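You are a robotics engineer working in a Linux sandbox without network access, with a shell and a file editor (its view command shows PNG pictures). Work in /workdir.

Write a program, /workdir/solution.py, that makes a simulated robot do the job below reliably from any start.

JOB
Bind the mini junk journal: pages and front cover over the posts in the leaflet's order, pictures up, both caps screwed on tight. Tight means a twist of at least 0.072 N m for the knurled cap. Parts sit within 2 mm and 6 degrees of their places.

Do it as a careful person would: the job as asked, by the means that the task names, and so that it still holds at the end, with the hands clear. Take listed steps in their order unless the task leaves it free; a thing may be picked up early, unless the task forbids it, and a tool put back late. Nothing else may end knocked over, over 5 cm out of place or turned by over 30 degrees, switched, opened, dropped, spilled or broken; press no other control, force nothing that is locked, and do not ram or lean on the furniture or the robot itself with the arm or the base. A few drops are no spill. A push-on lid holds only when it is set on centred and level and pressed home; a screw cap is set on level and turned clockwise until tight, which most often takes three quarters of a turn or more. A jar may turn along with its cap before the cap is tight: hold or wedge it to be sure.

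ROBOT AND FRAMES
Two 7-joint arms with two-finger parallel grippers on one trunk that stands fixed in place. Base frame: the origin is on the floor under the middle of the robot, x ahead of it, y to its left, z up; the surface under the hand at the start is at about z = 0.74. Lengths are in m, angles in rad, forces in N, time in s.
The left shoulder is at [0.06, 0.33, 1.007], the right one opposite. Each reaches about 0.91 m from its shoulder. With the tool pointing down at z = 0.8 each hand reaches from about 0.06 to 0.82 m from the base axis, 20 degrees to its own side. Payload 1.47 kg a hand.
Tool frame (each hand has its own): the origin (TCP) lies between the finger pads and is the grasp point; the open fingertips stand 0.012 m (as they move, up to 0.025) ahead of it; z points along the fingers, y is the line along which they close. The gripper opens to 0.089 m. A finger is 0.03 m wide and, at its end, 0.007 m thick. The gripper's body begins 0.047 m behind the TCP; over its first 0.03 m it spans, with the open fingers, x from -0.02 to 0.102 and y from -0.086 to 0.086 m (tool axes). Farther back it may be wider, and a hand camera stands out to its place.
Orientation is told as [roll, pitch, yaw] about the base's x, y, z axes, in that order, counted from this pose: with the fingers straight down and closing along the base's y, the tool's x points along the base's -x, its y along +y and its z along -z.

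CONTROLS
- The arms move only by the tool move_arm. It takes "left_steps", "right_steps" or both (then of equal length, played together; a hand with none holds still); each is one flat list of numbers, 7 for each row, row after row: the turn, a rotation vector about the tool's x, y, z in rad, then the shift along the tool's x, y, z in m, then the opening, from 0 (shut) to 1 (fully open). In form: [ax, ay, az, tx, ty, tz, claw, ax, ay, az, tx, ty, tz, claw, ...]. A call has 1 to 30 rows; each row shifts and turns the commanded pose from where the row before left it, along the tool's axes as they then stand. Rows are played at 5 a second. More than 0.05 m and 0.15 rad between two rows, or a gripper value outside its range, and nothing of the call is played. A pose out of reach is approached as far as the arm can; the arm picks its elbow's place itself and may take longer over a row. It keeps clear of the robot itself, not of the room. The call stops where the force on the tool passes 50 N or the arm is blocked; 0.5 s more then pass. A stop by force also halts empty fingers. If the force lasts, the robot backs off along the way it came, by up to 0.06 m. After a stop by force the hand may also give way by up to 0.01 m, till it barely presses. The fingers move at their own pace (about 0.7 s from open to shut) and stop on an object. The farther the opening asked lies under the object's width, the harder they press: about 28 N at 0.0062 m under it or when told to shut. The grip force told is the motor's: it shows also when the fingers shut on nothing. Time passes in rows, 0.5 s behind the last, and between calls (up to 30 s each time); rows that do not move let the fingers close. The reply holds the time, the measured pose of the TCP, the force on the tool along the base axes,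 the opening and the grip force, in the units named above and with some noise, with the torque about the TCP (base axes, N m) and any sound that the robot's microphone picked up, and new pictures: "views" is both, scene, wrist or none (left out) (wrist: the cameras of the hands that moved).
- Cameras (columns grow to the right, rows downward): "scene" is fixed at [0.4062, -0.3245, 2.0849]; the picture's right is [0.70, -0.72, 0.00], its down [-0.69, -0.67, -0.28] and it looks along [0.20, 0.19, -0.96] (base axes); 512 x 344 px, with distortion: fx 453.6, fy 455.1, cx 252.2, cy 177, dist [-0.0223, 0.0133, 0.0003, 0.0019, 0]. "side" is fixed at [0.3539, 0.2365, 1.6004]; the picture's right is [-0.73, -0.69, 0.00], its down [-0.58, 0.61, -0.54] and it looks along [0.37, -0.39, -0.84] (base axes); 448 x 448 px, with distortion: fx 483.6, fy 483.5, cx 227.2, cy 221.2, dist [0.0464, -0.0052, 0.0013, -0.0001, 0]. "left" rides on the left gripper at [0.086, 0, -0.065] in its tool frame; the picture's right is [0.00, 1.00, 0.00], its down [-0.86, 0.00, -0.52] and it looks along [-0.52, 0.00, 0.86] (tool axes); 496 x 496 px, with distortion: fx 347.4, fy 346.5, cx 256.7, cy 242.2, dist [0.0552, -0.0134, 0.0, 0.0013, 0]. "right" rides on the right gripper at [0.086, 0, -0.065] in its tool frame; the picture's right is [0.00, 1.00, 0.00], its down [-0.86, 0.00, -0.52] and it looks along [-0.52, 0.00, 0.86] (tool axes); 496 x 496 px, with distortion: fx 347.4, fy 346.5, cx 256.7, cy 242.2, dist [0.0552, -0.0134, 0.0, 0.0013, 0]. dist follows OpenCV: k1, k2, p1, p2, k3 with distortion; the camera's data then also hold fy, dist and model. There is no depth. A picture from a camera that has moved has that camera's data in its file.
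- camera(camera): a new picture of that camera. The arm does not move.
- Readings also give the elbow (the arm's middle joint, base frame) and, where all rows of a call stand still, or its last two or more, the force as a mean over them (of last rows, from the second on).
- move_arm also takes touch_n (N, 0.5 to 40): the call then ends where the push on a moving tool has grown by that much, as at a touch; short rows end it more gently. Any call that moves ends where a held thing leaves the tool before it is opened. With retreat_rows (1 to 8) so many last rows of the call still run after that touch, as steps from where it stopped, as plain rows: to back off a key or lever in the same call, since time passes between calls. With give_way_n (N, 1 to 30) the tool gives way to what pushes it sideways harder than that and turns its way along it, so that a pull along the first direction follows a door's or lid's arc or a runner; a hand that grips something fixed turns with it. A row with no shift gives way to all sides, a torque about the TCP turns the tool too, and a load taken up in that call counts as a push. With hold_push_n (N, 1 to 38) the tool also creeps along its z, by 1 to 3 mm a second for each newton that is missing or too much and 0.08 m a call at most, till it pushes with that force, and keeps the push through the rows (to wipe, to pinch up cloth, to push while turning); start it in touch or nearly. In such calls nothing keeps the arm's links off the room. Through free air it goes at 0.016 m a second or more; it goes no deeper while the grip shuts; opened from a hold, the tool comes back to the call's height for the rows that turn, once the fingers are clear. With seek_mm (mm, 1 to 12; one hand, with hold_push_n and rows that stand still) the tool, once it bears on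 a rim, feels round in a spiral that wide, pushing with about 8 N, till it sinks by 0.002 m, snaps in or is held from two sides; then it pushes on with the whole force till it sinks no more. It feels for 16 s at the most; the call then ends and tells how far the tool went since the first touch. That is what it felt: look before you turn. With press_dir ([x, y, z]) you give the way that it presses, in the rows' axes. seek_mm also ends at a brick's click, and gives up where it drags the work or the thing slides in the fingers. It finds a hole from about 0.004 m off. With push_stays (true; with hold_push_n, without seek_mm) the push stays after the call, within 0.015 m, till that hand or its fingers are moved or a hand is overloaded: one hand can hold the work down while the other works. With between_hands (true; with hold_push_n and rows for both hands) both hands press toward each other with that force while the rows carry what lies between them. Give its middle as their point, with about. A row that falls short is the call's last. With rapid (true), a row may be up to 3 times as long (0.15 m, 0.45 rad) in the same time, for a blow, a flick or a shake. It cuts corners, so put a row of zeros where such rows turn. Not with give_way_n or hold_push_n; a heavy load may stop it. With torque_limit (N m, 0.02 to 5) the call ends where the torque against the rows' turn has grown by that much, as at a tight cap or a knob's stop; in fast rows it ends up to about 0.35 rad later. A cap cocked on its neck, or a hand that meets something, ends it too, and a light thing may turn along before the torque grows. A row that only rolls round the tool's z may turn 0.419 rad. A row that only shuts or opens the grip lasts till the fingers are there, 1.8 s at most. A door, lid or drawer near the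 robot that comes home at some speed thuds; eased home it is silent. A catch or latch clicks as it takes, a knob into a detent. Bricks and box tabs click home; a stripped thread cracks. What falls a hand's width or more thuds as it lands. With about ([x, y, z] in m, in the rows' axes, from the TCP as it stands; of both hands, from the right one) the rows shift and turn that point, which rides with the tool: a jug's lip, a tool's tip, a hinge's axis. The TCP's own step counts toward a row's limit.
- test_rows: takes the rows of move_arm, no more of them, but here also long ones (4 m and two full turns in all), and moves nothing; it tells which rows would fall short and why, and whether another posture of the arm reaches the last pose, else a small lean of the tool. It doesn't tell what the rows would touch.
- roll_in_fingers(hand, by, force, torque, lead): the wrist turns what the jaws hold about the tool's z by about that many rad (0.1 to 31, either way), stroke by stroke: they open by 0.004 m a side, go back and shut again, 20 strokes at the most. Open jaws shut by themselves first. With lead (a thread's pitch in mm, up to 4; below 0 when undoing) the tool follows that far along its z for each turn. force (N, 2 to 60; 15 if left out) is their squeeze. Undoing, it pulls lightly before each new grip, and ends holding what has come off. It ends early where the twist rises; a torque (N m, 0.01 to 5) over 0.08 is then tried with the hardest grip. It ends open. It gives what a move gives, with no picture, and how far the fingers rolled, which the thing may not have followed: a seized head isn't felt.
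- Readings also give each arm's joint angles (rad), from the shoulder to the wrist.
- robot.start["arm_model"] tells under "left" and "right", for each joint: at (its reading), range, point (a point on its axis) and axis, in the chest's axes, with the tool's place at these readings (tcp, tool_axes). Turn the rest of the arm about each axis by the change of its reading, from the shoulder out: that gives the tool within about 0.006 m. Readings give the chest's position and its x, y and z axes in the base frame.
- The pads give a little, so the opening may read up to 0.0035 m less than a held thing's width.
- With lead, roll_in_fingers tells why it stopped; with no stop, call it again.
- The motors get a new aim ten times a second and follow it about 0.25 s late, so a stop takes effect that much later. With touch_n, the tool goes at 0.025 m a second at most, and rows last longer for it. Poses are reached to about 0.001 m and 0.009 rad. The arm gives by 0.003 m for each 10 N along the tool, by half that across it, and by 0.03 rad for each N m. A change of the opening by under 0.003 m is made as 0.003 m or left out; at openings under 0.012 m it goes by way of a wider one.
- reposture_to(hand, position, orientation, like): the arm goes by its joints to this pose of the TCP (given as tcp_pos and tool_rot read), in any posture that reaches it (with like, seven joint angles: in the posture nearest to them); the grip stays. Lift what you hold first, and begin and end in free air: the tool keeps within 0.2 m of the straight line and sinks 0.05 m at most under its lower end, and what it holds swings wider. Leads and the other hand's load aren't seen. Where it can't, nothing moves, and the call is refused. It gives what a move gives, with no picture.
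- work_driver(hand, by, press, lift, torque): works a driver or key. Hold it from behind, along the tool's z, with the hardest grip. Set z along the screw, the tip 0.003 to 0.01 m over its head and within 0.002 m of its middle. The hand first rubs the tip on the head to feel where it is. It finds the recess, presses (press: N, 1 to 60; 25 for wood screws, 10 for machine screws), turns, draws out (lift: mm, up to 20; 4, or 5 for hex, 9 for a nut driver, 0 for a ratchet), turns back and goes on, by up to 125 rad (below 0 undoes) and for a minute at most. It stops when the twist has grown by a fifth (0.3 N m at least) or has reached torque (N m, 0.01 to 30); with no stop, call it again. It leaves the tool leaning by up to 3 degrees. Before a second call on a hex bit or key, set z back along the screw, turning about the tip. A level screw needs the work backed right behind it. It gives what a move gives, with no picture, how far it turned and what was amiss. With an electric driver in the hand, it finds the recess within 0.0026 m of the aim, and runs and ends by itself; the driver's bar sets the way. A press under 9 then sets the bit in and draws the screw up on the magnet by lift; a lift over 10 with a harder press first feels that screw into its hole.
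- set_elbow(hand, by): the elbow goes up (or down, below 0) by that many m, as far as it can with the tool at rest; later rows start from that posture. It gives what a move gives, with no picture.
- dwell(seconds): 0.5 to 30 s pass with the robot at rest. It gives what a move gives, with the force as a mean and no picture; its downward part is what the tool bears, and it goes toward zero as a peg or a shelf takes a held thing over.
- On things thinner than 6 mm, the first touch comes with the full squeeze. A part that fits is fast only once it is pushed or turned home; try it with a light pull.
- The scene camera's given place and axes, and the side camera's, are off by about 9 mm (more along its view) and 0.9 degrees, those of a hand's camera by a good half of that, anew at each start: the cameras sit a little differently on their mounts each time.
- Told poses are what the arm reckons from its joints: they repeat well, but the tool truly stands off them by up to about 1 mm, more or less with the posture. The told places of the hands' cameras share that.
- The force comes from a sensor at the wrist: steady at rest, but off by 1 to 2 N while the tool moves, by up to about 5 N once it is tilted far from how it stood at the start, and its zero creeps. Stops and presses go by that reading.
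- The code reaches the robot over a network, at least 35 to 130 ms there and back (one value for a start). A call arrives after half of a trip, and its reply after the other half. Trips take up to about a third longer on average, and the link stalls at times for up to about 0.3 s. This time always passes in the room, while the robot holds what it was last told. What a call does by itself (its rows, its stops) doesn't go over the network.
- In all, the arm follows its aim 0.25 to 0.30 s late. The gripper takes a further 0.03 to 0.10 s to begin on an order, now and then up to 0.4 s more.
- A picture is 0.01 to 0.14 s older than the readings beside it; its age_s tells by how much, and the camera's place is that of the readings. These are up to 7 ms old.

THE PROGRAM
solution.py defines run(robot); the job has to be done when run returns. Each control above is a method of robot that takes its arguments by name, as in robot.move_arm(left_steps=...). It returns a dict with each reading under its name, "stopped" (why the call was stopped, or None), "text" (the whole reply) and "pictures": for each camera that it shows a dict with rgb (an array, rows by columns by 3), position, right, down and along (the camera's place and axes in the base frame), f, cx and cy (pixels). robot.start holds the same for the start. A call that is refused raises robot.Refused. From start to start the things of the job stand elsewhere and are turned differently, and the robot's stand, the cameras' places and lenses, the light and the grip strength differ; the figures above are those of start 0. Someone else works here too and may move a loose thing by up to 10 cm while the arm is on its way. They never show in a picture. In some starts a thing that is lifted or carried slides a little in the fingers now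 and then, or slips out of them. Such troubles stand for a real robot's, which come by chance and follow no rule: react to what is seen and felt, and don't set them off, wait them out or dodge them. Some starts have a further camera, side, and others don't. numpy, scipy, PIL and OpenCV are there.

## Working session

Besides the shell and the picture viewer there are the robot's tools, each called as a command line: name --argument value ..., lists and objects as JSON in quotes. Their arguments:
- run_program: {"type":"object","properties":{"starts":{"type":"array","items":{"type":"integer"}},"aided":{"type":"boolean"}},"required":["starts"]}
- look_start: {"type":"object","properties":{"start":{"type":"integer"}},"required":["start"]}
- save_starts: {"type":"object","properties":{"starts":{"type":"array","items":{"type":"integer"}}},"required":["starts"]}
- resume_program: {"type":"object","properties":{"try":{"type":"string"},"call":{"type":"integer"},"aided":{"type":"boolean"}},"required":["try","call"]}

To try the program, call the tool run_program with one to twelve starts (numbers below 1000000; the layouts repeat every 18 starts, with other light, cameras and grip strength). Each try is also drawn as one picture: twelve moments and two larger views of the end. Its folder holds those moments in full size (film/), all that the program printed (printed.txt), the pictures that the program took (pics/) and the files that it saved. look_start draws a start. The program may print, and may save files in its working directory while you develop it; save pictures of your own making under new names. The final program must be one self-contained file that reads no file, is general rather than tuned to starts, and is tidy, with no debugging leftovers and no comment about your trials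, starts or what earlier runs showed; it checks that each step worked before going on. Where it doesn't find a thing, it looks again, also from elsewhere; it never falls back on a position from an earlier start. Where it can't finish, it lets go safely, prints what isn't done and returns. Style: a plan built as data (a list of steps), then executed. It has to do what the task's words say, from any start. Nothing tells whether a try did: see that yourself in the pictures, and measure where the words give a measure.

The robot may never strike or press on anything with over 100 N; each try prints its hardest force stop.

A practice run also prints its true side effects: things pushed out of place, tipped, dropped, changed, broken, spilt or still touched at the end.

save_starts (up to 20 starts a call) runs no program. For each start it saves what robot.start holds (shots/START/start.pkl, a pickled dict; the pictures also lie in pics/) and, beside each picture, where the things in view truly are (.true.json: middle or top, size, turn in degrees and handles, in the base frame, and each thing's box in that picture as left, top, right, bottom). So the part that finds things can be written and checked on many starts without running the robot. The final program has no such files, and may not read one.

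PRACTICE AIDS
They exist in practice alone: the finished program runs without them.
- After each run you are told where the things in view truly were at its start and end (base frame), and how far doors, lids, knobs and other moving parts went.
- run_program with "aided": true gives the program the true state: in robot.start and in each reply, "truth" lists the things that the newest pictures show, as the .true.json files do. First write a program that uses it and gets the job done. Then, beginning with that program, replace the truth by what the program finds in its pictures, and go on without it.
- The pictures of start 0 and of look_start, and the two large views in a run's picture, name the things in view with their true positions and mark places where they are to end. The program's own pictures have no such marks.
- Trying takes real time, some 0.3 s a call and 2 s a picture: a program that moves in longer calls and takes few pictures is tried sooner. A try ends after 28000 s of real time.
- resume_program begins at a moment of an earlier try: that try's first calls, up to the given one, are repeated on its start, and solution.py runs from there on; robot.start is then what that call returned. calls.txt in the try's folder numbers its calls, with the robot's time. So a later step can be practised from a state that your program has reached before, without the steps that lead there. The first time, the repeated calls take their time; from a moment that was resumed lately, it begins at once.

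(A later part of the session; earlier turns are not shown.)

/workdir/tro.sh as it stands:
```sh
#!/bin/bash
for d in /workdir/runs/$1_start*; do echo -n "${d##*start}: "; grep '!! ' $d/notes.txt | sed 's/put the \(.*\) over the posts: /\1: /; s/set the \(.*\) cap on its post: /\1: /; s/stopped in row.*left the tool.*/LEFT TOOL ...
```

View /workdir/runs/037_start311/film.png

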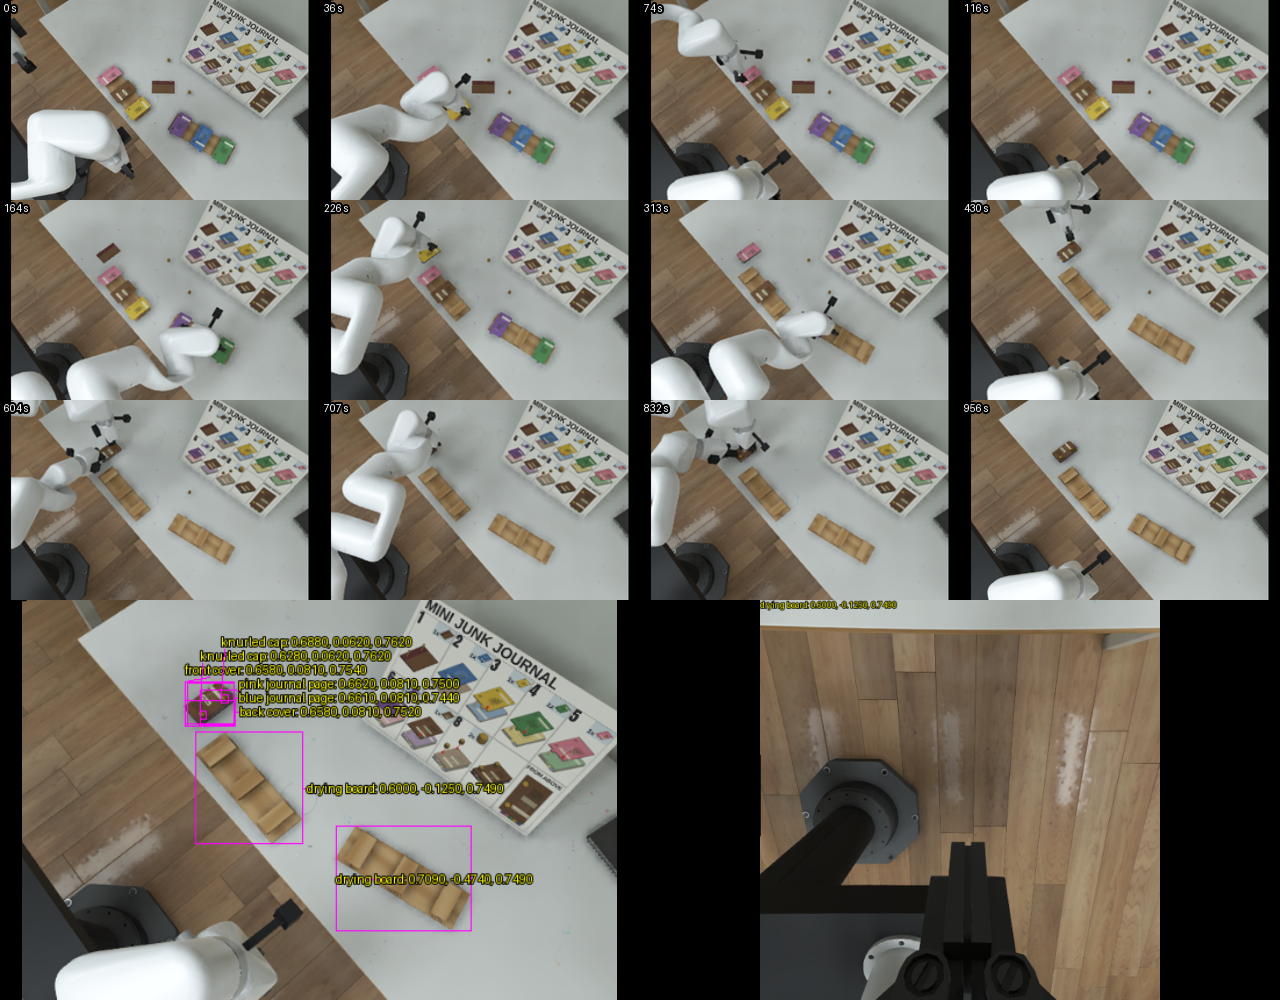

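```bash
cd /workdir && ./tro.sh 037; ls runs/037_start311 runs/037_start311/film; cat src/c_arm.py
```

```text
300:  1 The journal is bound.;
301:  1 second: the cap has shifted in the fingers; 1 The journal is bound.;
302:  1 The journal is bound.;
303:  1 The journal is bound.;
304:  1 The journal is bound.;
305:  1 The journal is bound.;
306:  1 The journal is bound.;
307:  1 The journal is bound.;
308:  1 The journal is bound.;
309:  1 The journal is bound.;
310:  1 The journal is bound.;
311:  1 The journal is bound.;
runs/037_start311:
calls.txt
film
film.png
log.pkl
notes.txt
pics
printed.txt
solution.py

runs/037_start311/film:
00_0s.png
01_36s.png
02_74s.png
03_116s.png
04_164s.png
05_226s.png
06_313s.png
07_430s.png
08_604s.png
09_707s.png
10_832s.png
11_956s.png

# ---------------------------------------------------------------- the arms

def tool_rotation(heading, lean):
    """The camera is on the side of `heading`, and the fingers lean that way."""
    return turn(UP * (heading + np.pi)) @ turn((0, lean, 0)) @ TOOL_DOWN


def heading_of(pose):
    return np.arctan2(pose[0, 1], -pose[1, 1])


def fingertip(opening):
    """How far the fingertips stand ahead of the TCP."""
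    return np.sqrt(0.055 ** 2 - ((opening - 0.019) / 2) ** 2) - 0.0302


def grip_pose(point, heading, lean, width):
    """The tool's pose for a grip over `point`, with the fingers reaching down to its height."""
    rotation = tool_rotation(heading, lean)
    heel = rotation @ (-FINGER_HALF_WIDTH, 0, fingertip(width))
    lead = min(FINGER_HALF_WIDTH, 0.0025 / max(np.tan(lean), 0.01))
    return frame(rotation, point - heel - lead * direction(heading))


def camera_pose(point, heading, lean, distance):
    """The tool's pose from which its camera looks straight at `point`."""
    rotation = tool_rotation(heading, lean)
    along = np.array([-np.sin(CAMERA_TILT), 0, np.cos(CAMERA_TILT)])
    return frame(rotation, point - rotation @ (CAMERA_PLACE + distance * along))


def overhead_pose(point, heading, lean, slant):
    """The tool's pose with its camera closely over `point`, or short of it by the angle `slant`."""
    rotation = tool_rotation(heading, lean)
    height = 0.033 + (rotation @ (CAMERA_PLACE - (-FINGER_HALF_WIDTH, 0, 0.02)))[2]
    return frame(rotation, point + height * (UP - np.tan(slant) * direction(heading)) - rotation @ CAMERA_PLACE)


def on_same_line(pose, other):
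    """Whether the tool comes at the same place in the same way in both poses."""
    x, y, z = (other[:3, 3] - pose[:3, 3]) @ pose[:3, :3]
    return np.hypot(x, y) < 0.012 and abs(z) < 0.13 and abs(pose[:3, 1] @ other[:3, 1]) > 0.97


def backed(pose, distance=0.07):
    return shifted(pose, -distance * pose[:3, 2])


def raised_to(pose, height):
    return shifted(pose, UP * max(height - pose[2, 3], 0.0))


def finger_points(pose, opening):
    """Points on the fingers' surface, near their ends."""
    return apply(pose, [(x, side * (opening / 2 + share * (0.007 + 0.3 * back)), fingertip(opening) - back)
                        for x in np.linspace(-FINGER_HALF_WIDTH, FINGER_HALF_WIDTH, 5) for side in (-1, 1)
                        for share in (0, 1) for back in (0, 0.01, 0.02, 0.035)])


class Arm:
    """An arm with its gripper and camera.  `aim` is the pose that was last commanded."""

    def __init__(self, robot, side):
        self.robot, self.side, self.reading = robot, side, robot.start
        model = robot.start["arm_model"][side]
        chest = frame(np.array(robot.start["chest axes"]).T, robot.start["chest position"])
        self.rest_angles, self.limits = np.array(model["at"]), np.array(model["range"])
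        self.pivots, self.axes = apply(chest, model["point"]), np.array(model["axis"]) @ chest[:3, :3].T
        self.rest_pose = frame(self.pose[:3, :3], apply(chest, model["tcp"]))
        self.shoulder = self.pivots[0]
        self.aim, self.trust = self.pose, 1
        self.opening = FULL_OPENING
        self.mount, self.cast = np.eye(4), None
        self.parked = False
        self.refused = []       # poses to which it found no way

    def read(self, name):
        return np.array(self.reading[f"{self.side}_{name}"])

    @property
    def pose(self):
        return frame(Rotation.from_euler("xyz", self.read("tool_rot")).as_matrix() @ TOOL_DOWN, self.read("tcp_pos"))

    @property
    def width(self):
        return float(self.read("grip_width"))

    @property
    def is_gripping(self):
        return self.width > self.opening + 0.001

    def bearing(self, point):
        return np.arctan2(point[1] - self.shoulder[1], point[0] - self.shoulder[0])

    def stretch(self, pose):
        """The distance from the shoulder to the wrist that the pose asks for."""
        offset = pose[:3, 3] - 0.247 * pose[:3, 2] - self.shoulder
        along = offset @ pose[:3, 2]
        return np.hypot(np.linalg.norm(offset - along * pose[:3, 2]) - 0.076, along)

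    def forward(self, angles):
        """The tool's pose and its Jacobian at these joint angles."""
        link, axes, pivots = np.eye(4), [], []
        for axis, pivot, change in zip(self.axes, self.pivots, angles - self.rest_angles):
            axes.append(link[:3, :3] @ axis)
            pivots.append(apply(link, pivot))
            rotation = turn(axis * change)
            link = link @ frame(rotation, pivot - rotation @ pivot)
        pose = link @ self.rest_pose
        return pose, np.vstack([np.cross(axes, pose[:3, 3] - pivots).T, 0.3 * np.transpose(axes)])

    def posture(self, pose):
        """Joint angles for the pose, with the elbow up and the wrist not wound."""
        bearing, sense = self.bearing(pose[:3, 3]), np.sign(self.axes[0, 2])
        angles = np.array([sense * bearing, 0.3, 0, 1.5, 0, 1.2, sense * wrap(bearing - heading_of(pose))])
        for iteration in range(100):
            reached, jacobian = self.forward(angles)
            error = np.r_[pose[:3, 3] - reached[:3, 3], 0.3 * turn_vector(pose[:3, :3] @ reached[:3, :3].T)]
            inverse = jacobian.T @ np.linalg.inv(jacobian @ jacobian.T + 1e-4 * np.eye(6))
            wish = -0.3 * angles * np.array([0, 0, 1, 0, 0, 0, 0]) * (iteration < 60)
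            change = inverse @ error + wish - inverse @ jacobian @ wish
            angles += change * min(1.0, 0.3 / max(np.abs(change).max(), 1e-9))
            angles = np.clip(angles, self.limits[:, 0] + 0.03, self.limits[:, 1] - 0.03)
        return angles

    def is_at(self, pose, within):
        miss = offset_of(np.linalg.inv(pose) @ self.pose)
        return np.linalg.norm(miss[:3]) < within and np.linalg.norm(miss[3:]) < 10 * within

    def play(self, steps, options):
        """Plays steps (turn and shift) in as few calls as may be, up to a stop."""
        rows = [[*step, min(self.opening / FULL_OPENING, 1.0)] for step in steps]
        for first in range(0, len(rows), 30):
            numbers = [float(value) for row in rows[first:first + 30] for value in row]
            self.reading = self.robot.move_arm(**{f"{self.side}_steps": numbers}, **options)
            if self.reading["stopped"]:
                return

    def move(self, pose, opening=None, stride=0.04, twist=0.14, rest=0, within=0.003, **options):
        """Moves in a straight line.  Tells whether the tool got there."""
        self.parked = False
        self.opening = self.opening if opening is None else opening
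        shift, spin = np.split(offset_of(np.linalg.inv(self.aim) @ pose), 2)
        count = int(max(np.linalg.norm(shift) / stride, np.linalg.norm(spin) / twist)) + 1
        steps = [np.r_[spin, turn(-spin * k / count) @ shift] / count for k in range(count)]
        self.play(steps + [np.zeros(6)] * rest, options)
        pressing = "hold_push_n" in options
        if not (pressing or self.reading["stopped"] or self.is_at(pose, within)):
            self.play([np.zeros(6)] * 3, options)
        if pressing or self.reading["stopped"] or not self.is_at(pose, within):
            self.aim, self.trust = self.pose, 1
            return False
        self.aim = pose
        return True

    def go(self, pose, opening=None, **options):
        if not self.move(pose, opening, **options):
            raise Trouble(self.reading["stopped"] or f"the {self.side} arm fell short of a pose")

    def set_opening(self, opening):
        self.go(self.aim, opening, rest=2, within=DEFLECTION)

    def rise(self, height):
        if self.aim[2, 3] < height - 0.002:
            self.go(raised_to(self.aim, height))

    def travel(self, pose):
        """Goes to the pose through the free air above the table, into an easy posture."""
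        self.rise(TRAVEL_Z)
        self.parked = False
        above = raised_to(pose, TRAVEL_Z)
        orientation = Rotation.from_matrix(above[:3, :3] @ TOOL_DOWN).as_euler("xyz")
        try:
            self.reading = self.robot.reposture_to(hand=self.side, position=above[:3, 3].tolist(),
                                                   orientation=orientation.tolist(), like=self.posture(above).tolist())
        except self.robot.Refused:
            note("reposture refused", above)  # dev
            self.refused.append(pose)
            self.go(above)
        else:
            if self.reading["stopped"] or np.linalg.norm(self.pose[:3, 3] - above[:3, 3]) > 0.004:
                self.aim, self.trust = self.pose, 1
                raise Trouble(self.reading["stopped"] or f"the {self.side} arm fell short of a pose")
            self.aim, self.trust = above, 5
        if above[2, 3] > pose[2, 3]:
            self.go(pose)

    def carry(self, pose):
        """Goes straight to the pose, or by way of a new posture where the joints run out."""
        if not self.move(pose, stride=0.025, twist=0.1):
            if self.reading["stopped"]:
                raise Trouble(self.reading["stopped"])
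            note("carry short")  # dev
            self.travel(pose)

    def look(self, pose=None, opening=None):
        """Takes a picture at rest, and takes the drift out of `aim`."""
        self.go(self.aim if pose is None else pose, opening, rest=3, views="wrist")
        self.trust += 1
        self.aim = self.aim @ nudge(offset_of(np.linalg.inv(self.aim) @ self.pose) * max(1 / self.trust, 0.2))
        picture = self.reading["pictures"][self.side]
        self.cast = colour_cast(picture) if self.cast is None else self.cast
        return View(picture, self.mount, self.cast)

    def park(self):
        if not self.parked:
            self.travel(frame(tool_rotation(0, 0.2), (0.4, 1.3 * self.shoulder[1], 1.0)))
            self.parked = True
```

```bash
cd /workdir && sed -n 1,400p src/d_job.py
```

```text
# ---------------------------------------------------------------- the job

class Binder:
    """Knows where the parts are, and carries out the steps of the plan."""

    def __init__(self, robot):
        self.arms = [Arm(robot, "right"), Arm(robot, "left")]
        self.back = Sheet("back cover", "brown", 0.056, 0.096, 0.003)
        self.front = Sheet("front cover", "brown", 0.056, 0.096, 0.003)
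        self.pages = {colour: Sheet(f"{colour} page", colour, 0.0544, 0.094, 0.002) for colour in PAGE_COLOURS}
        self.stack = [self.back]
        self.loose_caps = []
        self.bare_posts = [0, 1]
        self.tight_posts = []
        self.turned = [0.0, 0.0]
        self.far_post = 0
        self.leaflet = self.table = None
        self.taken = None       # the arm that holds something, and the pose where it took it
        self.failed_grips = []
        self.surveys = 0

    @property
    def stack_height(self):
        """How far the top of the stack lies over the back cover's."""
        return sum(sheet.thickness for sheet in self.stack[1:])

    @property
    def stack_top(self):
        return self.back.pose[2, 3] + self.stack_height

    @property
    def loose_sheets(self):
        bound = [sheet.name for sheet in self.stack]
        return [sheet for sheet in (*self.pages.values(), self.front) if sheet.name not in bound]

    def use(self, arm):
        for other in self.arms:
            if other is not arm:
                other.park()

    # ------------------------------------------------------------ getting one's bearings

    def overview(self, arm):
        """A picture of the arm's half of the table, from another place at each survey."""
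        dx, dy = ((0.02, 0), (0.1, 0.07), (0.05, -0.08))[self.surveys % 3]
        middle = (0.6 + dx, (0.06 if arm.side == "left" else -0.36) + dy, TABLE_Z)
        self.use(arm)
        arm.travel(camera_pose(middle, 0, 0.62, 0.43))
        return arm.look(opening=FULL_OPENING)

    def calibrate(self, arm):
        """Finds how the arm's camera truly sits, from eight views of the nearest page."""
        view = self.overview(arm)
        level = TABLE_Z + RISER_HEIGHT + 0.002
        found = [(*search_sheet(view, page, np.array([0.66, view.eye[1], level]), 0.25), page)
                 for page in self.pages.values()]
        found = [(pose, page) for score, pose, page in found if score > 0.72]
        if not found:
            self.surveys += 1
            raise Trouble("no page is in sight")
        pose, page = min(found, key=lambda item: gap(item[0][:3, 3], arm.shoulder))
        centre, matches = pose[:3, 3], []
        for swing, lean, distance, offset in CALIBRATION_VIEWS:
            heading = arm.bearing(centre) + swing
            spot = camera_pose(centre + turn(UP * heading) @ (*offset, 0), heading, lean, distance)
            if arm.stretch(spot) < FULL_STRETCH:
                (arm.carry if matches else arm.travel)(spot)
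                view = arm.look()
                score, pose = search_sheet(view, page, centre, 0.03)
                if score < 0.5:
                    raise Trouble(f"the {page.name} is out of sight")
                pose, edges = fit_sheet(view, page, pose, LYING)
                matches.append(edges)
        pose, mount = flat_pose(*pose[:2, 3], level, yaw_of(pose)), arm.mount
        for _ in range(2):
            pose, mount = solve_mount(matches, pose, mount)
            for edges in matches:
                edges.view.mount = mount
            matches = [match_edges(edges.view, sheet_model(page), pose, 2) for edges in matches]
        supports = [edges.support(pose, 1.3) for edges in matches]
        note("cal", arm.side, page.name, 1e3 * mount[:3, 3], np.degrees(turn_vector(mount[:3, :3])), supports)  # dev
        if sum(support > 0.6 for support in supports) < 5:
            raise Trouble("the views of the page do not agree")
        arm.mount = mount

    def study_leaflet(self):
        views = []
        for index, y, x in ((0, -0.22, 0.4), (0, -0.04, 0.4), (0, -0.4, 0.4), (1, 0.14, 0.4), (0, -0.3, 0.5), (1, 0.0, 0.5)):
            arm = self.arms[index]
            self.use(arm)
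            arm.travel(frame(tool_rotation(0, 1.3), (x, y, 1.08)))
            views.append(arm.look(opening=FULL_OPENING))
            for first, second in combinations(views, 2):
                self.leaflet = read_leaflet(first, second)
                if self.leaflet:
                    note("leaflet", len(views), self.leaflet)  # dev
                    return
        raise Trouble("the leaflet could not be read")

    def survey(self):
        """Maps the table, and finds the journal and all that is still to be added to it."""
        views = [self.overview(arm) for arm in self.arms]
        self.surveys += 1
        self.table = Table(views, self.leaflet)
        top, last_seen = self.stack[-1], self.back.pose
        for sheet in (top, *self.loose_sheets):
            level = TABLE_Z + (0.003 + self.stack_height if sheet is top else RISER_HEIGHT + sheet.thickness)
            found = [(*search_sheet(view, sheet, np.array([0.68, view.eye[1], level]), 0.33, self.table.covers), view)
                     for view in views]
            score, pose, view = max(found, key=lambda item: item[0])
            sheet.pose = fit_sheet(view, sheet, pose, ON_LEVEL)[0] if score > 0.6 else None
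            sheet.home = sheet.pose if sheet.home is None else sheet.home
            note("survey", sheet.name, score, sheet.pose)  # dev
        self.back.pose = None if top.pose is None else shifted(top.pose, -UP * self.stack_height)
        if last_seen is not None and any(sheet.overlaps(last_seen) for sheet in self.loose_sheets):
            self.back.pose = last_seen
        if self.back.pose is None:
            raise Trouble("the back cover is not in sight")
        self.loose_caps = []
        for view in views:
            for place in search_caps(view, np.array([0.7, view.eye[1], TABLE_Z + CAP_WIDTH / 2]), 0.35):
                self.note_cap(view, place)
        note("caps", *[cap.place for cap in self.loose_caps])  # dev
        self.table.forget(self.back, 0.01)
        for cap in self.loose_caps:
            self.table.forget(cap, 0.004)

    def note_cap(self, view, place):
        """Takes a brass spot for a loose cap, unless it is known or belongs to something else."""
        known = [cap.place for cap in self.loose_caps]
        known += [tip for post, tip in enumerate(post_tips(self.back.pose)) if post not in self.bare_posts]
        on_cover = view.on_level(place, self.stack_top + CAP_WIDTH / 2)
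        if self.back.distance(on_cover) < 0 and not self.loose_sheets:
            place = on_cover
        elif any(sheet.pose is not None and sheet.distance(place) < 0.003 for sheet in (self.back, *self.loose_sheets)):
            return
        if self.table.covers(place) and all(gap(place, other) > 0.0115 for other in known):
            self.loose_caps.append(Cap(frame(position=place)))

    def locate_sheet(self, view, sheet, *slacks):
        """Measures a sheet near where it was last seen, as freely as it takes."""
        score, rough = search_sheet(view, sheet, sheet.pose[:3, 3], 0.04)
        sheet.pose, best = None, 0.4
        for slack in slacks:
            if score > 0.45 and best < 0.75:
                pose, edges = fit_sheet(view, sheet, rough, slack)
                note("locate", sheet.name, score, edges.support(pose), tilt_of(pose), pose)  # dev
                if edges.support(pose) > best:
                    sheet.pose, best = pose, edges.support(pose)
        if sheet.pose is None:
            raise Trouble(f"the {sheet.name} is not where it was")

    def measure_posts(self, view, posts, slack):
        """Corrects the journal's pose by these bare posts."""
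        pose, support = fit_small(view, posts_model(posts), self.back.pose, 0.0025, slack)
        note("posts", support, 1e3 * (post_tips(pose) - post_tips(self.back.pose)).ravel(), pose)  # dev
        if support < 0.45:
            raise Trouble("the posts are not where they were")
        self.back.pose = flat_pose(*pose[:3, 3], yaw_of(pose))

    def locate_journal(self, arm=None):
        if self.back.pose is None:
            self.survey()
        top, centre = self.stack[-1], self.back.pose[:3, 3]
        arm = arm or min(self.arms, key=lambda arm: gap(centre, arm.shoulder))
        top.pose = flat_pose(*centre[:2], TABLE_Z + 0.003 + self.stack_height, yaw_of(self.back.pose))
        spots = [camera_pose(centre, arm.bearing(centre), lean, 0.18) for lean in (0.4, 0.55, 0.7, 0.9)]
        self.use(arm)
        arm.travel(next((spot for spot in spots if self.strain(arm, spot) < np.inf), spots[-1]))
        view = arm.look(opening=SHEET_OPENING)
        self.back.pose = None if top is not self.back else top.pose
        self.locate_sheet(view, top, ON_LEVEL)
        self.back.pose = shifted(top.pose, -UP * self.stack_height)
        return view

    # ------------------------------------------------------------ choosing grips and places

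    def room(self, points, but=None):
        """How far the points stay from all things, but for the journal or the cap named."""
        things = [(self.table.room(points), TABLE_Z + RISER_HEIGHT + 0.003)]
        things += [(cap.distance(points), cap.place[2] + CAP_WIDTH / 2) for cap in self.loose_caps if cap is not but]
        if but is not self.back:
            things.append((self.back.distance(points), self.stack_top))
            for post, tip in enumerate(post_tips(self.back.pose)):
                width, top = (POST_WIDTH, tip[2]) if post in self.bare_posts else (CAP_WIDTH, tip[2] + CAP_WIDTH / 2)
                things.append((np.linalg.norm((points - tip)[..., :2], axis=-1) - width / 2, top))
        return min(np.maximum(beside, 3 * (points[..., 2] - top)).min() for beside, top in things)

    def strain(self, arm, pose, opening=None, thing=None):
        """How awkward a pose is, infinite where it is impossible.  With an opening, the
        fingers need room beside the thing."""
        stretch = arm.stretch(pose)
        if stretch > FULL_STRETCH or self.leaflet.room(apply(pose, HAND_CORNERS)).min() < 0.008:
            return np.inf
        strain = 15 * max(stretch - 0.61, 0) + 0.15 * wrap(heading_of(pose) - arm.bearing(pose[:3, 3])) ** 2
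        strain += 0.5 * np.arccos(min(-pose[2, 2], 1.0))
        strain += 2 * sum(on_same_line(pose, failed) for failed in self.failed_grips + arm.refused)
        if opening:
            strain += 400 * max(0.005 - self.room(finger_points(pose, opening), thing), 0)
        return strain

    def spot_cost(self, journal, least_room=0.002):
        """How badly a pose of the journal suits the work that is left."""
        room = self.room(apply(journal, WORK_AREA if self.loose_sheets else COVER_AREA), self.back)
        inland = self.table.from_edge(journal[:3, 3])
        if room < least_room or inland < 0.075 + least_room or abs(journal[2, 3] - TABLE_Z - 0.003) > 0.003:
            return np.inf
        heading = yaw_of(journal) + np.pi / 2 + np.pi * self.far_post
        cost = 2 * wrap(heading) ** 2 + 60 * max((0.012 if self.loose_sheets else 0.025) - room, 0) + 20 * max(0.11 - inland, 0)
        for arm in self.arms:
            cost += min(self.strain(arm, grip_pose(journal[:3, 3], heading, lean, 0.055)) for lean in LEANS)
        return cost + min(self.screwing_strain(arm, post_tips(journal)[self.far_post]) for arm in self.arms)

    def screwing_strain(self, arm, tip):
        return max(self.strain(arm, grip_pose(tip, arm.bearing(tip) + swing, 0, CAP_WIDTH))
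                   for swing in (-STROKE / 2, 0, STROKE / 2))

    def sheet_grip(self, sheet):
        """The best arm, and its tool's pose in the sheet's level frame, to bring a sheet to the posts."""
        on_journal = sheet.overlaps(self.back.pose)
        on_risers = (abs(sheet.pose[2, 3] - sheet.thickness - TABLE_Z - RISER_HEIGHT) < 0.0014
                     and tilt_of(sheet.pose) < LEVEL and not on_journal)
        if on_risers:
            depth, leans, shifts = min(GRIP_DEPTH, POST_TIPS[0, 2] - self.stack_height - 0.007), LEANS, (0.0,)
        else:
            depth, leans, shifts = -0.0003 if on_journal else 0.0003, LEANS[:3], np.linspace(-0.036, 0.036, 5)
        seat = shifted(self.back.pose, UP * (self.stack_height + 0.007))
        options = []
        for arm, heading, lean, shift in product(self.arms, (np.pi / 2, -np.pi / 2), leans, shifts):
            point = np.array([0, shift, shift * sheet.pose[2, 1] - sheet.thickness - depth])
            grip = grip_pose(point, heading, lean, sheet.span)
            beside = apply(sheet.level_pose, [point + (side * (sheet.span / 2 + 0.014), along, 0)
                                              for side in (-1, 1) for along in (-0.012, 0.012)])
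            cost = 1.2 * self.strain(arm, sheet.level_pose @ grip) + self.strain(arm, seat @ grip) + 25 * abs(shift)
            options.append((cost + (0 if on_risers else 0.6 * np.sum(self.table.room(beside) < 0)), arm, grip))
        return best_of(options, f"the {sheet.name} is out of reach")

    # ------------------------------------------------------------ taking and letting go

    def take(self, arm, grip, width, name):
        """Lowers the open fingers round a thing, grips it, and checks its width."""
        self.failed_grips.append(grip)
        arm.go(backed(grip, 0.04), width + SIDE_PLAY)
        if not arm.move(grip, stride=0.01, touch_n=4, rest=1) and arm.pose[2, 3] - grip[2, 3] > 0.002:
            raise Trouble(f"the fingers met something on their way to the {name}")
        arm.set_opening(width - 0.0045 if width > 2 * CAP_WIDTH else 0.0)
        note("take", name, arm.width, arm.read("grasp_force"), 1e3 * (arm.pose[:3, 3] - grip[:3, 3]), arm.read("force"))  # dev
        self.check_held(arm, width, name)
        self.failed_grips.pop()
        self.taken = (arm, arm.pose)

    def check_held(self, arm, width, name):
        if not width - 0.0025 < arm.width < width + (0.006 if name == "cap" else 0.002):
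            self.taken = None
            raise Trouble(f"the {name} is not between the fingers")

    def release(self, arm):
        arm.set_opening(arm.width + SIDE_PLAY)
        self.taken = None
        arm.go(backed(arm.aim, 0.03), stride=0.015)

    def let_go_safely(self):
        """Puts back what a hand still holds, and draws both hands up."""
        if self.taken and self.taken[0].is_gripping:
            arm, source = self.taken
            self.taken = None
            arm.move(raised_to(arm.aim, source[2, 3] + CARRY_LIFT))
            arm.move(shifted(source, UP * CARRY_LIFT), stride=0.025)
            arm.move(source, stride=0.01, touch_n=4)
        self.taken = None
        for arm in self.arms:
            if arm.aim[2, 3] < TRAVEL_Z - 0.005:
                if arm.is_gripping:
                    arm.move(arm.aim, min(arm.width + SIDE_PLAY, FULL_OPENING), rest=2, within=DEFLECTION)
                arm.move(raised_to(backed(arm.aim, 0.02), TRAVEL_Z))

    # ------------------------------------------------------------ the journal's place

    def lay_out_journal(self, far_post):
        """Lays the journal lengthwise where both hands can work on it, this post farthest."""
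        self.far_post = far_post
        for slack in (0.4, 2.0, 2.0, 2.0):
            self.locate_journal()
            spots = [flat_pose(x, y, TABLE_Z + 0.003, heading - np.pi / 2 - np.pi * far_post) for x, y, heading in
                     product(np.arange(0.5, 0.77, 0.012), np.arange(-0.28, 0.2, 0.012), (-0.3, -0.15, 0, 0.15, 0.3))]
            spot, = best_of([(self.spot_cost(spot) + gap(spot[:3, 3], self.back.pose[:3, 3]), spot) for spot in spots], "there is no room to work")
            note("spot", self.spot_cost(spot), spot, self.spot_cost(self.back.pose))  # dev
            if self.spot_cost(self.back.pose, -0.003) < self.spot_cost(spot) + slack:
                return
            self.shift_journal(spot)
        raise Trouble("the journal did not come to its place")

    def check_journal(self, arm=None):
        """Measures the journal, and lays it out again if it has been moved to a bad place."""
        self.locate_journal(arm)
        if self.spot_cost(self.back.pose, -0.005) > 4:
            self.lay_out_journal(self.far_post)
            self.locate_journal(arm)

    def shift_journal(self, spot):
        """Carries the journal by a post or a tight cap to the spot, or turns it part of the way."""
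        height = max(POST_TIPS[0, 2] - 0.014, self.stack_height + CAP_GRIP_HEIGHT)
        width = CAP_WIDTH if self.tight_posts else POST_WIDTH
        swing = wrap(yaw_of(spot) - yaw_of(self.back.pose))
        options = []
        for arm, post, heading, lean, share in product(self.arms, self.tight_posts or self.bare_posts,
                                                       np.arange(16) * np.pi / 8, (0.0, *LEANS), (1.0, 0.5, 0.0)):
            grip = grip_pose(np.array([*HOLES[post], height]), heading, lean, width)
            goal = flat_pose(*spot[:3, 3], yaw_of(self.back.pose) + share * swing)
            cost = sum(self.strain(arm, pose @ grip, width + SIDE_PLAY, self.back) for pose in (self.back.pose, goal))
            cost += 3 * (1 - share) + 500 * max(0.004 - self.room(apply(goal, COVER_AREA), self.back), 0)
            options.append((cost, arm, grip, goal))
        arm, grip, goal = best_of(options, "the journal is out of reach")
        note("shift", arm.side, heading_of(self.back.pose @ grip), heading_of(goal @ grip), np.arccos(-grip[2, 2]))  # dev
        self.use(arm)
        source, self.back.pose = self.back.pose, None
        arm.travel(backed(source @ grip))
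        self.take(arm, source @ grip, width, "journal")
        grip = np.linalg.inv(source) @ arm.pose
        goal = flat_pose(*goal[:2, 3], source[2, 3], yaw_of(goal))
        arm.go(shifted(arm.aim, UP * CARRY_LIFT), stride=0.015)
        start = heading_of(arm.aim) - arm.bearing(goal[:3, 3])
        swing = wrap(heading_of(goal @ grip) - arm.bearing(goal[:3, 3])) - wrap(start)
        for share in (0.0, 0.33, 0.67, 1.0):
            arm.carry(flat_pose(*goal[:2, 3], source[2, 3] + CARRY_LIFT, yaw_of(source) + share * swing) @ grip)
            self.check_held(arm, width, "journal")
        arm.move(goal @ grip, stride=0.01, touch_n=4)
        self.release(arm)
        self.back.pose = goal

    # ------------------------------------------------------------ pages and front cover

    def add_sheet(self, sheet):
        if sheet.pose is None or self.back.pose is None:
            self.survey()
            if sheet.pose is None:
                raise Trouble(f"the {sheet.name} is not in sight")
        if not sheet.overlaps(self.back.pose):
            self.check_journal(self.sheet_grip(sheet)[0])
        arm, grip = self.approach_sheet(sheet)
        holes = apply(sheet.pose, np.c_[HOLES, [0, 0]])
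        if max(map(gap, holes, post_tips(self.back.pose))) < 0.0025:
            self.press_down(arm, sheet, heading_of(sheet.level_pose @ grip))
        elif tilt_of(sheet.pose) > LEVEL or abs(grip[1, 3]) > 0.015:
            self.take_home(arm, sheet, grip)
            raise Trouble(f"the {sheet.name} had fallen, and is put back")
        else:
            self.thread(arm, sheet, self.lift_sheet(arm, sheet, grip))
            self.release(arm)
        self.check_seated(arm, sheet)
        self.stack.append(sheet)

    def approach_sheet(self, sheet):
        """Brings a hand over a sheet and measures it from there: (arm, grip)."""
        for _ in range(3):
            arm, grip = self.sheet_grip(sheet)
            expected = sheet.pose
            self.use(arm)
            arm.travel(backed(sheet.level_pose @ grip))
            view = arm.look(opening=SHEET_OPENING)
            self.locate_sheet(view, sheet, LYING, LOOSE)
            moved = offset_of(np.linalg.inv(expected) @ sheet.pose)
            if np.all(np.abs(moved) < (0.008, 0.008, 0.0014, LEVEL, LEVEL, 0.15)):
                break
        if lace_share(view, sheet) < 0.04:
            raise Trouble(f"the {sheet.name} lies with its picture down")
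        return arm, grip

    def lift_sheet(self, arm, sheet, grip):
        """Takes a sheet by its long edges and lifts it.  Returns its pose in the tool's frame."""
        source, span, sheet.pose = sheet.level_pose, sheet.span, None
        self.take(arm, source @ grip, span, sheet.name)
        grip = np.linalg.inv(source) @ arm.pose
        grip[0, 3] = 0.0
        arm.go(raised_to(arm.aim, TABLE_Z + CARRY_LIFT + RISER_HEIGHT + grip[2, 3]), stride=0.012)
        return np.linalg.inv(grip)

    def take_home(self, arm, sheet, grip):
        """Puts a sheet that has fallen askew back where it lay at first."""
        self.lift_sheet(arm, sheet, grip)
        goal = min((sheet.home @ flat_pose(0, 0, 0, swing) @ grip for swing in (0, np.pi)),
                   key=lambda pose: self.strain(arm, pose))
        arm.carry(shifted(goal, UP * CARRY_LIFT))
        arm.move(goal, stride=0.01, touch_n=2)
        self.release(arm)

    def press_down(self, arm, sheet, heading):
        """Presses between the posts on a sheet that hangs on them."""
        sheet.pose = None
        height = self.stack_height + sheet.thickness
        press, clear = (grip_pose(apply(self.back.pose, point), heading, LEANS[0], 0.0)
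                        for point in ((HOLES[0, 0], 0, height), (0, 0, height + 0.03)))
        arm.go(clear, 0.0, rest=2)
        arm.go(shifted(press, UP * 0.025))
        arm.move(press, stride=0.005, touch_n=6)
        arm.go(clear)

    def measure_held(self, arm, view, sheet, held):
        """The pose of the held sheet in the tool's frame."""
```

```bash
cd /workdir && sed -n 401,720p src/d_job.py; cat src/e_run.py
```

```text
        self.check_held(arm, sheet.width, sheet.name)
        pose, edges = fit_sheet(view, sheet, arm.pose @ held, LOOSE, either_way=False)
        change = np.linalg.inv(arm.pose @ held) @ pose  # dev
        note("held", edges.support(pose), 1e3 * change[:3, 3], np.degrees(turn_vector(change[:3, :3])))  # dev
        if edges.support(pose) < 0.45:
            raise Trouble(f"the {sheet.name} has shifted in the fingers")
        return np.linalg.inv(arm.pose) @ pose

    def thread(self, arm, sheet, held):
        """Lowers the held sheet over the posts, till the fingers are just above the stack."""
        over_tips = POST_TIPS[0, 2] + sheet.thickness
        for offset in THREADING_OFFSETS:
            peek = self.back.pose @ frame(position=(0.032, -0.055 * np.sign(held[0, 1]), over_tips + 0.012))
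            arm.carry(raised_to(peek @ np.linalg.inv(held), arm.aim[2, 3] - 0.002))
            view = arm.look(peek @ np.linalg.inv(held))
            held = self.measure_held(arm, view, sheet, held)
            if not corner_shows(view, self.stack[-1], shifted(self.back.pose, UP * self.stack_height)):
                self.back.pose = None
                raise Trouble("the journal is not where it was")
            self.measure_posts(view, (0, 1), (0.002, 0.002, 0.001, 1e-4, 1e-4, 0.03))
            above = self.back.pose @ frame(position=(*offset, over_tips + 0.003)) @ np.linalg.inv(held)
            arm.go(shifted(above, UP * 0.007), stride=0.025)
            spare = finger_points(above, sheet.width)[:, 2].min() - self.stack_top - 0.0012
            arm.move(shifted(above, -UP * spare), stride=0.004, touch_n=3.5)
            note("down", arm.reading["stopped"] is not None, 1e3 * spare, 1e3 * (arm.pose[:3, 3] - above[:3, 3]), arm.read("force"))  # dev
            if arm.pose[2, 3] < above[2, 3] - 0.007:
                held = self.measure_held(arm, arm.look(), sheet, held)
                if apply(arm.pose @ held, np.c_[HOLES, [0, 0]])[:, 2].max() < post_tips(self.back.pose)[0, 2]:
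                    return
            arm.go(shifted(above, UP * 0.009), stride=0.01)
        raise Trouble(f"the {sheet.name} does not go over the posts")

    def check_seated(self, arm, sheet):
        seat = shifted(self.back.pose, UP * (self.stack_height + sheet.thickness))
        view = arm.look(backed(arm.aim, 0.045), SHEET_OPENING)
        pose, edges = fit_sheet(view, sheet, seat, LOOSE, either_way=False)
        shift, spin = np.split(offset_of(np.linalg.inv(seat) @ pose), 2)
        note("seated", edges.support(pose), 1e3 * shift, np.degrees(spin), corner_shows(view, sheet, seat))  # dev
        if not (corner_shows(view, sheet, seat) and edges.support(pose) > 0.4
                and np.linalg.norm(shift) < 0.007 and np.linalg.norm(spin) < 0.125):
            raise Trouble(f"the {sheet.name} does not lie on the stack")

    # ------------------------------------------------------------ caps

    def set_cap(self, post):
        cap = self.ready_cap(post)
        if gap(cap.place, post_tips(self.back.pose)[post]) > 0.003:
            self.check_journal(self.cap_grip(cap, post)[0])
            arm, held, (lean, _) = self.fetch_cap(cap, post)
            self.lower_cap(arm, post, held, lean)
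            self.release(arm)
            self.cap_on_post(arm.look(backed(arm.aim, 0.045), SHEET_OPENING), post)
        self.loose_caps.remove(cap)
        self.bare_posts.remove(post)

    def ready_cap(self, post):
        """A loose cap, upright.  One that has fallen is stood up again on the table."""
        self.survey()
        tip = post_tips(self.back.pose)[post]
        caps = sorted(self.loose_caps, key=lambda cap: (self.back.distance(cap.place) > 0, gap(cap.place, tip)))
        cap = next(filter(self.inspect_cap, caps), None)
        if cap is None:
            raise Trouble("no loose cap is in sight")
        for _ in range(6):
            if cap.attitude == "upright" and (cap.place[2] < TABLE_Z + 0.01 or gap(cap.place, tip) < 0.003):
                return cap
            self.right_cap(cap)
            if not self.inspect_cap(cap):
                raise Trouble("the cap has rolled away")
        raise Trouble("the cap could not be stood up")

    def inspect_cap(self, cap):
        """Looks down on a loose cap to see how it rests.  Tells whether it is there."""
        options = []
        for arm, (lean, slant) in product(self.arms, OVERHEAD_VIEWS):
            pose = overhead_pose(cap.place, arm.bearing(cap.place), lean, slant)
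            options.append((self.strain(arm, pose) + 3 * slant + 0.2 * arm.parked, arm, pose))
        arm, pose = best_of(options, "the cap is out of reach")
        self.use(arm)
        arm.travel(pose)
        view = arm.look(opening=SHEET_OPENING)
        for place in search_caps(view, cap.place, 0.025)[:1]:
            seen = recognise_cap(view, self.cap_middle(arm, view, place))
            cap.pose, cap.attitude = seen.pose, seen.attitude
            note("inspect", cap.attitude, cap.pose)  # dev
            return True
        return False

    def cap_middle(self, arm, view, place):
        """Where a cap is that is seen at this place; off the bare table that takes a second look."""
        middles = [view.on_level(place, level + CAP_WIDTH / 2)
                   for level in (TABLE_Z, TABLE_Z + BOARD_HEIGHT, TABLE_Z + RISER_HEIGHT, self.stack_top)]
        if view.sample(view.likeness("table"), middles[0] + 0.012 * ring(24)).mean() > 0.8:
            return middles[0]
        if self.back.distance(middles[3]) < 0.01:
            middles = [middles[0], middles[3]]
        aside = arm.look(min((arm.aim @ frame(position=(0, side, 0)) for side in (-0.05, 0.05)),
                             key=lambda pose: self.strain(arm, pose)))
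        misses = [min((gap(middle, seen) for seen in search_caps(aside, middle, 0.015)), default=np.inf)
                  for middle in middles]
        note("levels", 1e3 * np.array(misses))  # dev
        return middles[np.argmin(misses)]

    def locate_cap(self, view, cap, radius):
        """Measures a cap near where it was last seen."""
        starts = [cap.place, *search_caps(view, cap.place, radius)[:1]]
        guesses = [Cap(frame(cap.pose[:3, :3], start), cap.attitude) for start in starts]
        supports = [fit_cap(view, guess) for guess in guesses]
        note("cap", supports, guesses[np.argmax(supports)].pose)  # dev
        if max(supports) < 0.35:
            raise Trouble("the cap is not where it should be")
        cap.pose = guesses[np.argmax(supports)].pose
        return cap

    def cap_on_post(self, view, post):
        height = self.stack_height + CAP_WIDTH / 2 + THREAD_TRAVEL * max(1 - self.turned[post] / THREAD_TURN, 0)
        return self.locate_cap(view, Cap(self.back.pose @ frame(position=(*HOLES[post], height))), 0.008)

    def cap_grip(self, cap, post=None):
        """The best way to take a cap to a post, or else to right it: (arm, tool's pose, hold)."""
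        options = []
        for arm, swing, hold in product(self.arms, np.arange(48) * np.pi / 24, CAP_HOLDS):
            heading, (lean, offset) = yaw_of(cap.pose) + swing, hold
            point = cap.place + UP * (CAP_GRIP_HEIGHT - CAP_WIDTH / 2) + offset * direction(heading)
            grip = grip_pose(point, heading, lean, CAP_WIDTH)
            cost = self.strain(arm, grip, CAP_WIDTH + SIDE_PLAY, cap)
            if post is not None:
                tip = post_tips(self.back.pose)[post]
                cost += self.strain(arm, grip_pose(tip, arm.bearing(tip), lean, CAP_WIDTH)) + 80 * abs(offset)
            elif hold == TIPPING_HOLD:
                if cap.attitude != "upside down" and (cap.attitude != "lying" or swing > 0):
                    continue
            else:
                cost += 1.5 + 0.5 * abs(np.sin(2 * swing)) * (cap.attitude == "lying")
            options.append((cost, arm, grip, hold))
        return best_of(options, "the cap is out of reach")

    def fetch_cap(self, cap, post=None):
        """Takes a cap and lifts it: (arm, the cap's middle in the tool's frame, hold)."""
        for _ in range(2):
            arm, grip, hold = self.cap_grip(cap, post)
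            note("cap grip", arm.side, heading_of(grip), hold)  # dev
            expected = Cap(cap.pose, cap.attitude)
            self.use(arm)
            arm.travel(backed(grip))
            if cap.attitude == "askew":
                break
            view = arm.look(opening=SHEET_OPENING)
            tell_ends_apart(view, self.locate_cap(view, cap, 0.012))
            if cap.attitude != expected.attitude:
                raise Trouble("the cap does not rest as it did")
            if cap.attitude != "lying" or cap.pose[:3, 0] @ expected.pose[:3, 0] > 0.95:
                break
        self.take(arm, shifted(grip, cap.place - expected.place), CAP_WIDTH, "cap")
        held = apply(np.linalg.inv(arm.pose), cap.place) * (1, 0, 1)
        arm.go(shifted(arm.aim, UP * (TABLE_Z + CARRY_LIFT + 0.012 - cap.place[2])), stride=0.012)
        return arm, held, hold

    def right_cap(self, cap):
        """Sets a fallen cap down in a free place, tipped toward its foot if the grip allows."""
        arm, held, hold = self.fetch_cap(cap)
        lean = TIPPING_LEAN if hold == TIPPING_HOLD else hold[0]
        options = []
        for distance, heading in product(np.arange(0.53, 0.7, 0.015), np.arange(-1.0, 1.0, 0.025)):
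            spot = flat_pose(*arm.shoulder[:2] + distance * direction(heading)[:2], TABLE_Z, heading)
            rotation = tool_rotation(heading, lean)
            pose = frame(rotation, spot[:3, 3] + UP * 0.0075 - rotation @ held)
            crowding = 300 * max(0.012 - self.room(apply(spot, TIPPING_AREA), cap), 0)
            options.append((self.strain(arm, pose) + crowding + 3 * gap(spot[:3, 3], cap.place), pose))
        pose, = best_of(options, "there is no room for the cap")
        arm.carry(shifted(pose, UP * (CARRY_LIFT + 0.005)))
        self.check_held(arm, CAP_WIDTH, "cap")
        arm.move(shifted(pose, -UP * 0.003), stride=0.005, touch_n=3)
        cap.pose = frame(position=(*apply(arm.pose, held)[:2], TABLE_Z + CAP_WIDTH / 2))
        note("righted", lean, cap.place, 1e3 * (arm.pose - pose)[:3, 3])  # dev
        self.release(arm)

    def measure_held_cap(self, arm, view, held):
        """The held cap's middle in the tool's frame, between what is expected and what is seen."""
        self.check_held(arm, CAP_WIDTH, "cap")
        pose, edges = fit(view, cap_model(), frame(position=apply(arm.pose, held)), SLIDING, (4, 2, 1.5))
        change = apply(np.linalg.inv(arm.pose), pose[:3, 3]) - held
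        note("held cap", edges.support(pose), 1e3 * change)  # dev
        if edges.support(pose) < 0.3 or np.linalg.norm(change) > 0.0018:
            raise Trouble("the cap has shifted in the fingers")
        return held + 0.6 * change

    def lower_cap(self, arm, post, held, lean):
        """Puts the held cap over the post's tip."""
        for offset in THREADING_OFFSETS:
            tip = post_tips(self.back.pose)[post]
            heading = arm.bearing(tip)
            rotation = tool_rotation(heading, lean)
            arm.carry(frame(rotation, tip + UP * 0.02 - 0.035 * direction(heading) - rotation @ held))
            view = arm.look()
            middle = self.measure_held_cap(arm, view, held)
            self.measure_posts(view, (post,), SLIDING)
            on_tip = frame(rotation, post_tips(self.back.pose)[post] + (*offset, CAP_WIDTH / 2) - rotation @ middle)
            arm.go(shifted(on_tip, UP * 0.01), stride=0.025)
            arm.move(shifted(on_tip, -UP * 0.0075), stride=0.003, touch_n=3.5)
            note("cap down", arm.reading["stopped"] is not None, 1e3 * (arm.pose[:3, 3] - on_tip[:3, 3]), arm.read("force"))  # dev
            if arm.pose[2, 3] < on_tip[2, 3] - 0.0022:
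                return
            arm.go(shifted(on_tip, UP * 0.014), stride=0.01)
        raise Trouble("the cap does not go over the post")

    def screw_cap(self, post):
        """One hand holds the journal down while the other screws the cap on, and tries it."""
        if post in self.bare_posts:
            self.set_cap(post)
        self.check_journal()
        base = apply(self.back.pose, (*HOLES[post], self.stack_height))
        arm, holder = sorted(self.arms, key=lambda arm: self.screwing_strain(arm, base))
        heading = arm.bearing(base)
        self.use(arm)
        arm.travel(backed(grip_pose(base, heading, 0, CAP_WIDTH), 0.08))
        arm.set_opening(CAP_WIDTH + SIDE_PLAY)
        self.hold_journal(holder, post)
        self.bare_posts.append(post)
        base[:2] = self.cap_on_post(arm.look(), post).place[:2]
        self.bare_posts.remove(post)
        grip = grip_pose(base + UP * 0.004, heading + STROKE / 2, 0, CAP_WIDTH)
        arm.go(backed(grip, 0.02))
        arm.go(grip, stride=0.01, touch_n=5)
        self.tighten(arm, post)
        if self.turned[post] < THREAD_TURN / 2:
            self.ease_cocked_cap(arm, post)
            self.tighten(arm, post)
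        note("tight after", self.turned[post])  # dev
        self.tight_posts = sorted({*self.tight_posts, post})
        arm.go(backed(arm.aim, 0.08))
        holder.move(shifted(holder.aim, UP * 0.015), stride=0.008, rest=2)
        holder.go(backed(holder.aim, 0.1))
        holder.park()

    def hold_journal(self, arm, post):
        """Presses on the cover's end away from the post, with the camera turned to the side."""
        spot = apply(self.back.pose, (0.008, -0.04 * np.sign(HOLES[post, 1]), self.stack_height))
        toward = post_tips(self.back.pose)[post] - spot
        options = []
        for swing, roll in product(np.linspace(-0.7, 0.7, 5), (-np.pi / 2, np.pi / 2)):
            rotation = tool_rotation(np.arctan2(toward[1], toward[0]) + swing, 0.8) @ turn(UP * roll)
            lowest = min((rotation @ (0, side * 0.007, fingertip(0)) for side in (-1, 1)), key=lambda point: point[2])
            pose = frame(rotation, spot - lowest)
            angles = arm.posture(pose)
            margin = min((angles - arm.limits[:, 0]).min(), (arm.limits[:, 1] - angles).min())
            if np.linalg.norm(arm.forward(angles)[0] - pose) < 0.01:
                options.append((abs(swing) + 3 * max(0.7 - margin, 0) + abs(angles[2]), pose))
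        pose, = best_of(options, "no hand can hold the journal")
        arm.travel(backed(pose, 0.12))
        arm.go(shifted(pose, UP * 0.015), 0.0, stride=0.025)
        arm.move(shifted(pose, -UP * 0.006), stride=0.005, touch_n=4)
        downward = -UP - 0.3 * pose[:3, 2] * (1, 1, 0)       # so that the leaning finger does not shove
        arm.move(arm.aim, rest=8, hold_push_n=10, push_stays=True, press_dir=(downward @ arm.aim[:3, :3]).tolist())
        note("hold", arm.side, arm.read("joint angles"), 1e3 * (arm.pose - pose)[:3, 3], arm.read("force"))  # dev
        if abs(arm.pose[2, 3] - pose[2, 3]) > 0.008 or arm.read("force")[2] < 5:
            raise Trouble("the holding hand does not bear on the journal")

    def stroke(self, arm, post, angle, twist, torque):
        """Turns the cap clockwise with a fresh grip, and goes back open, centred on where the
        cap drew the fingers.  Returns how far it turned, and whether the torque was reached."""
        start = arm.aim
        arm.set_opening(0.0)
        if abs(arm.width - CAP_WIDTH) > 0.003:
            raise Trouble("the cap is not between the fingers")
        gripped = arm.pose
        arm.move(start @ flat_pose(0, 0, 0, angle), twist=twist, within=DEFLECTION, torque_limit=torque)
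        turned, reached = wrap(heading_of(gripped) - heading_of(arm.pose)), "torque" in (arm.reading["stopped"] or "")
        drawn = (gripped + arm.pose - 2 * start)[:3, 3] * (0.25, 0.25, 0)
        note("stroke", torque, turned, reached, arm.read("moment")[2], arm.read("force"), arm.read("grasp_force"), 1e3 * drawn)  # dev
        self.turned[post] += turned
        arm.set_opening(CAP_WIDTH + SIDE_PLAY)
        arm.go(shifted(start, drawn), rest=1)
        return turned, reached

    def tighten(self, arm, post):
        """Screws the cap down till it resists, draws it up, and tries it with a slow twist."""
        for _ in range(int(2 * THREAD_TURN / STROKE)):
            if self.stroke(arm, post, STROKE, 0.14, 0.05)[1]:
                for _ in range(2):
                    self.stroke(arm, post, 0.8, 0.03, DRAWING_TORQUE)
                turned, resists = self.stroke(arm, post, 0.3, 0.03, PROOF_TORQUE)
                if resists and turned < 0.15:
                    return
        raise Trouble("the cap does not get tight")

    def ease_cocked_cap(self, arm, post):
        """Screws a cap that has jammed early back out of its thread."""
        arm.go(arm.aim @ flat_pose(0, 0, 0, STROKE))
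        for _ in range(int(self.turned[post] / STROKE) + 2):
            self.stroke(arm, post, -STROKE, 0.14, 2 * DRAWING_TORQUE)
        arm.go(arm.aim @ flat_pose(0, 0, 0, -STROKE))
        self.turned[post] = 0.0

    def look_over(self):
        view = self.locate_journal()
        for post in self.tight_posts:
            self.cap_on_post(view, post)

    def clear_hands(self):
        for arm in self.arms:
            arm.park()


def best_of(options, complaint):
    """The option (cost first) that costs least."""
    best = min(options, key=lambda option: option[0], default=(np.inf,))
    if best[0] == np.inf:
        raise Trouble(complaint)
    return best[1:]


# ---------------------------------------------------------------- the plan

@dataclass
class Step:
    what: str
    action: callable
    arguments: tuple = ()


def preparation(binder):
    return [*(Step(f"calibrate the {arm.side} camera", binder.calibrate, (arm,)) for arm in binder.arms),
            Step("read the leaflet", binder.study_leaflet),
            Step("find the parts", binder.survey)]


def binding(binder):
    sheets = [binder.pages[colour] for colour in binder.leaflet.order] + [binder.front]
    return [Step("lay the back cover within reach of both hands", binder.lay_out_journal, (0,)),
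            *(Step(f"put the {sheet.name} over the posts", binder.add_sheet, (sheet,)) for sheet in sheets),
            Step("set the first cap on its post", binder.set_cap, (0,)),
            Step("screw the first cap tight", binder.screw_cap, (0,)),
            Step("turn the journal round", binder.lay_out_journal, (1,)),
            Step("set the second cap on its post", binder.set_cap, (1,)),
            Step("screw the second cap tight", binder.screw_cap, (1,)),
            Step("see that cover and caps are in place", binder.look_over),
            Step("draw the hands clear", binder.clear_hands)]


def execute(plan, binder):
    """Carries out the steps, each with several attempts.  Returns those that are not done."""
    for index, step in enumerate(plan):
        for _ in range(ATTEMPTS):
            try:
                note("==", step.what)  # dev
                step.action(*step.arguments)
                break
            except Trouble as trouble:
                print(f"{step.what}: {trouble}")
                binder.let_go_safely()
        else:
            return plan[index:]
    return []


def run(robot):
    binder = Binder(robot)
    left_over = execute(preparation(binder), binder)
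    if left_over:
        print("Not done: the journal is not bound; could not " + left_over[0].what + ".")
        return
    left_over = execute(binding(binder), binder)
    print("Not done: " + "; ".join(step.what for step in left_over) + "." if left_over else "The journal is bound.")
```

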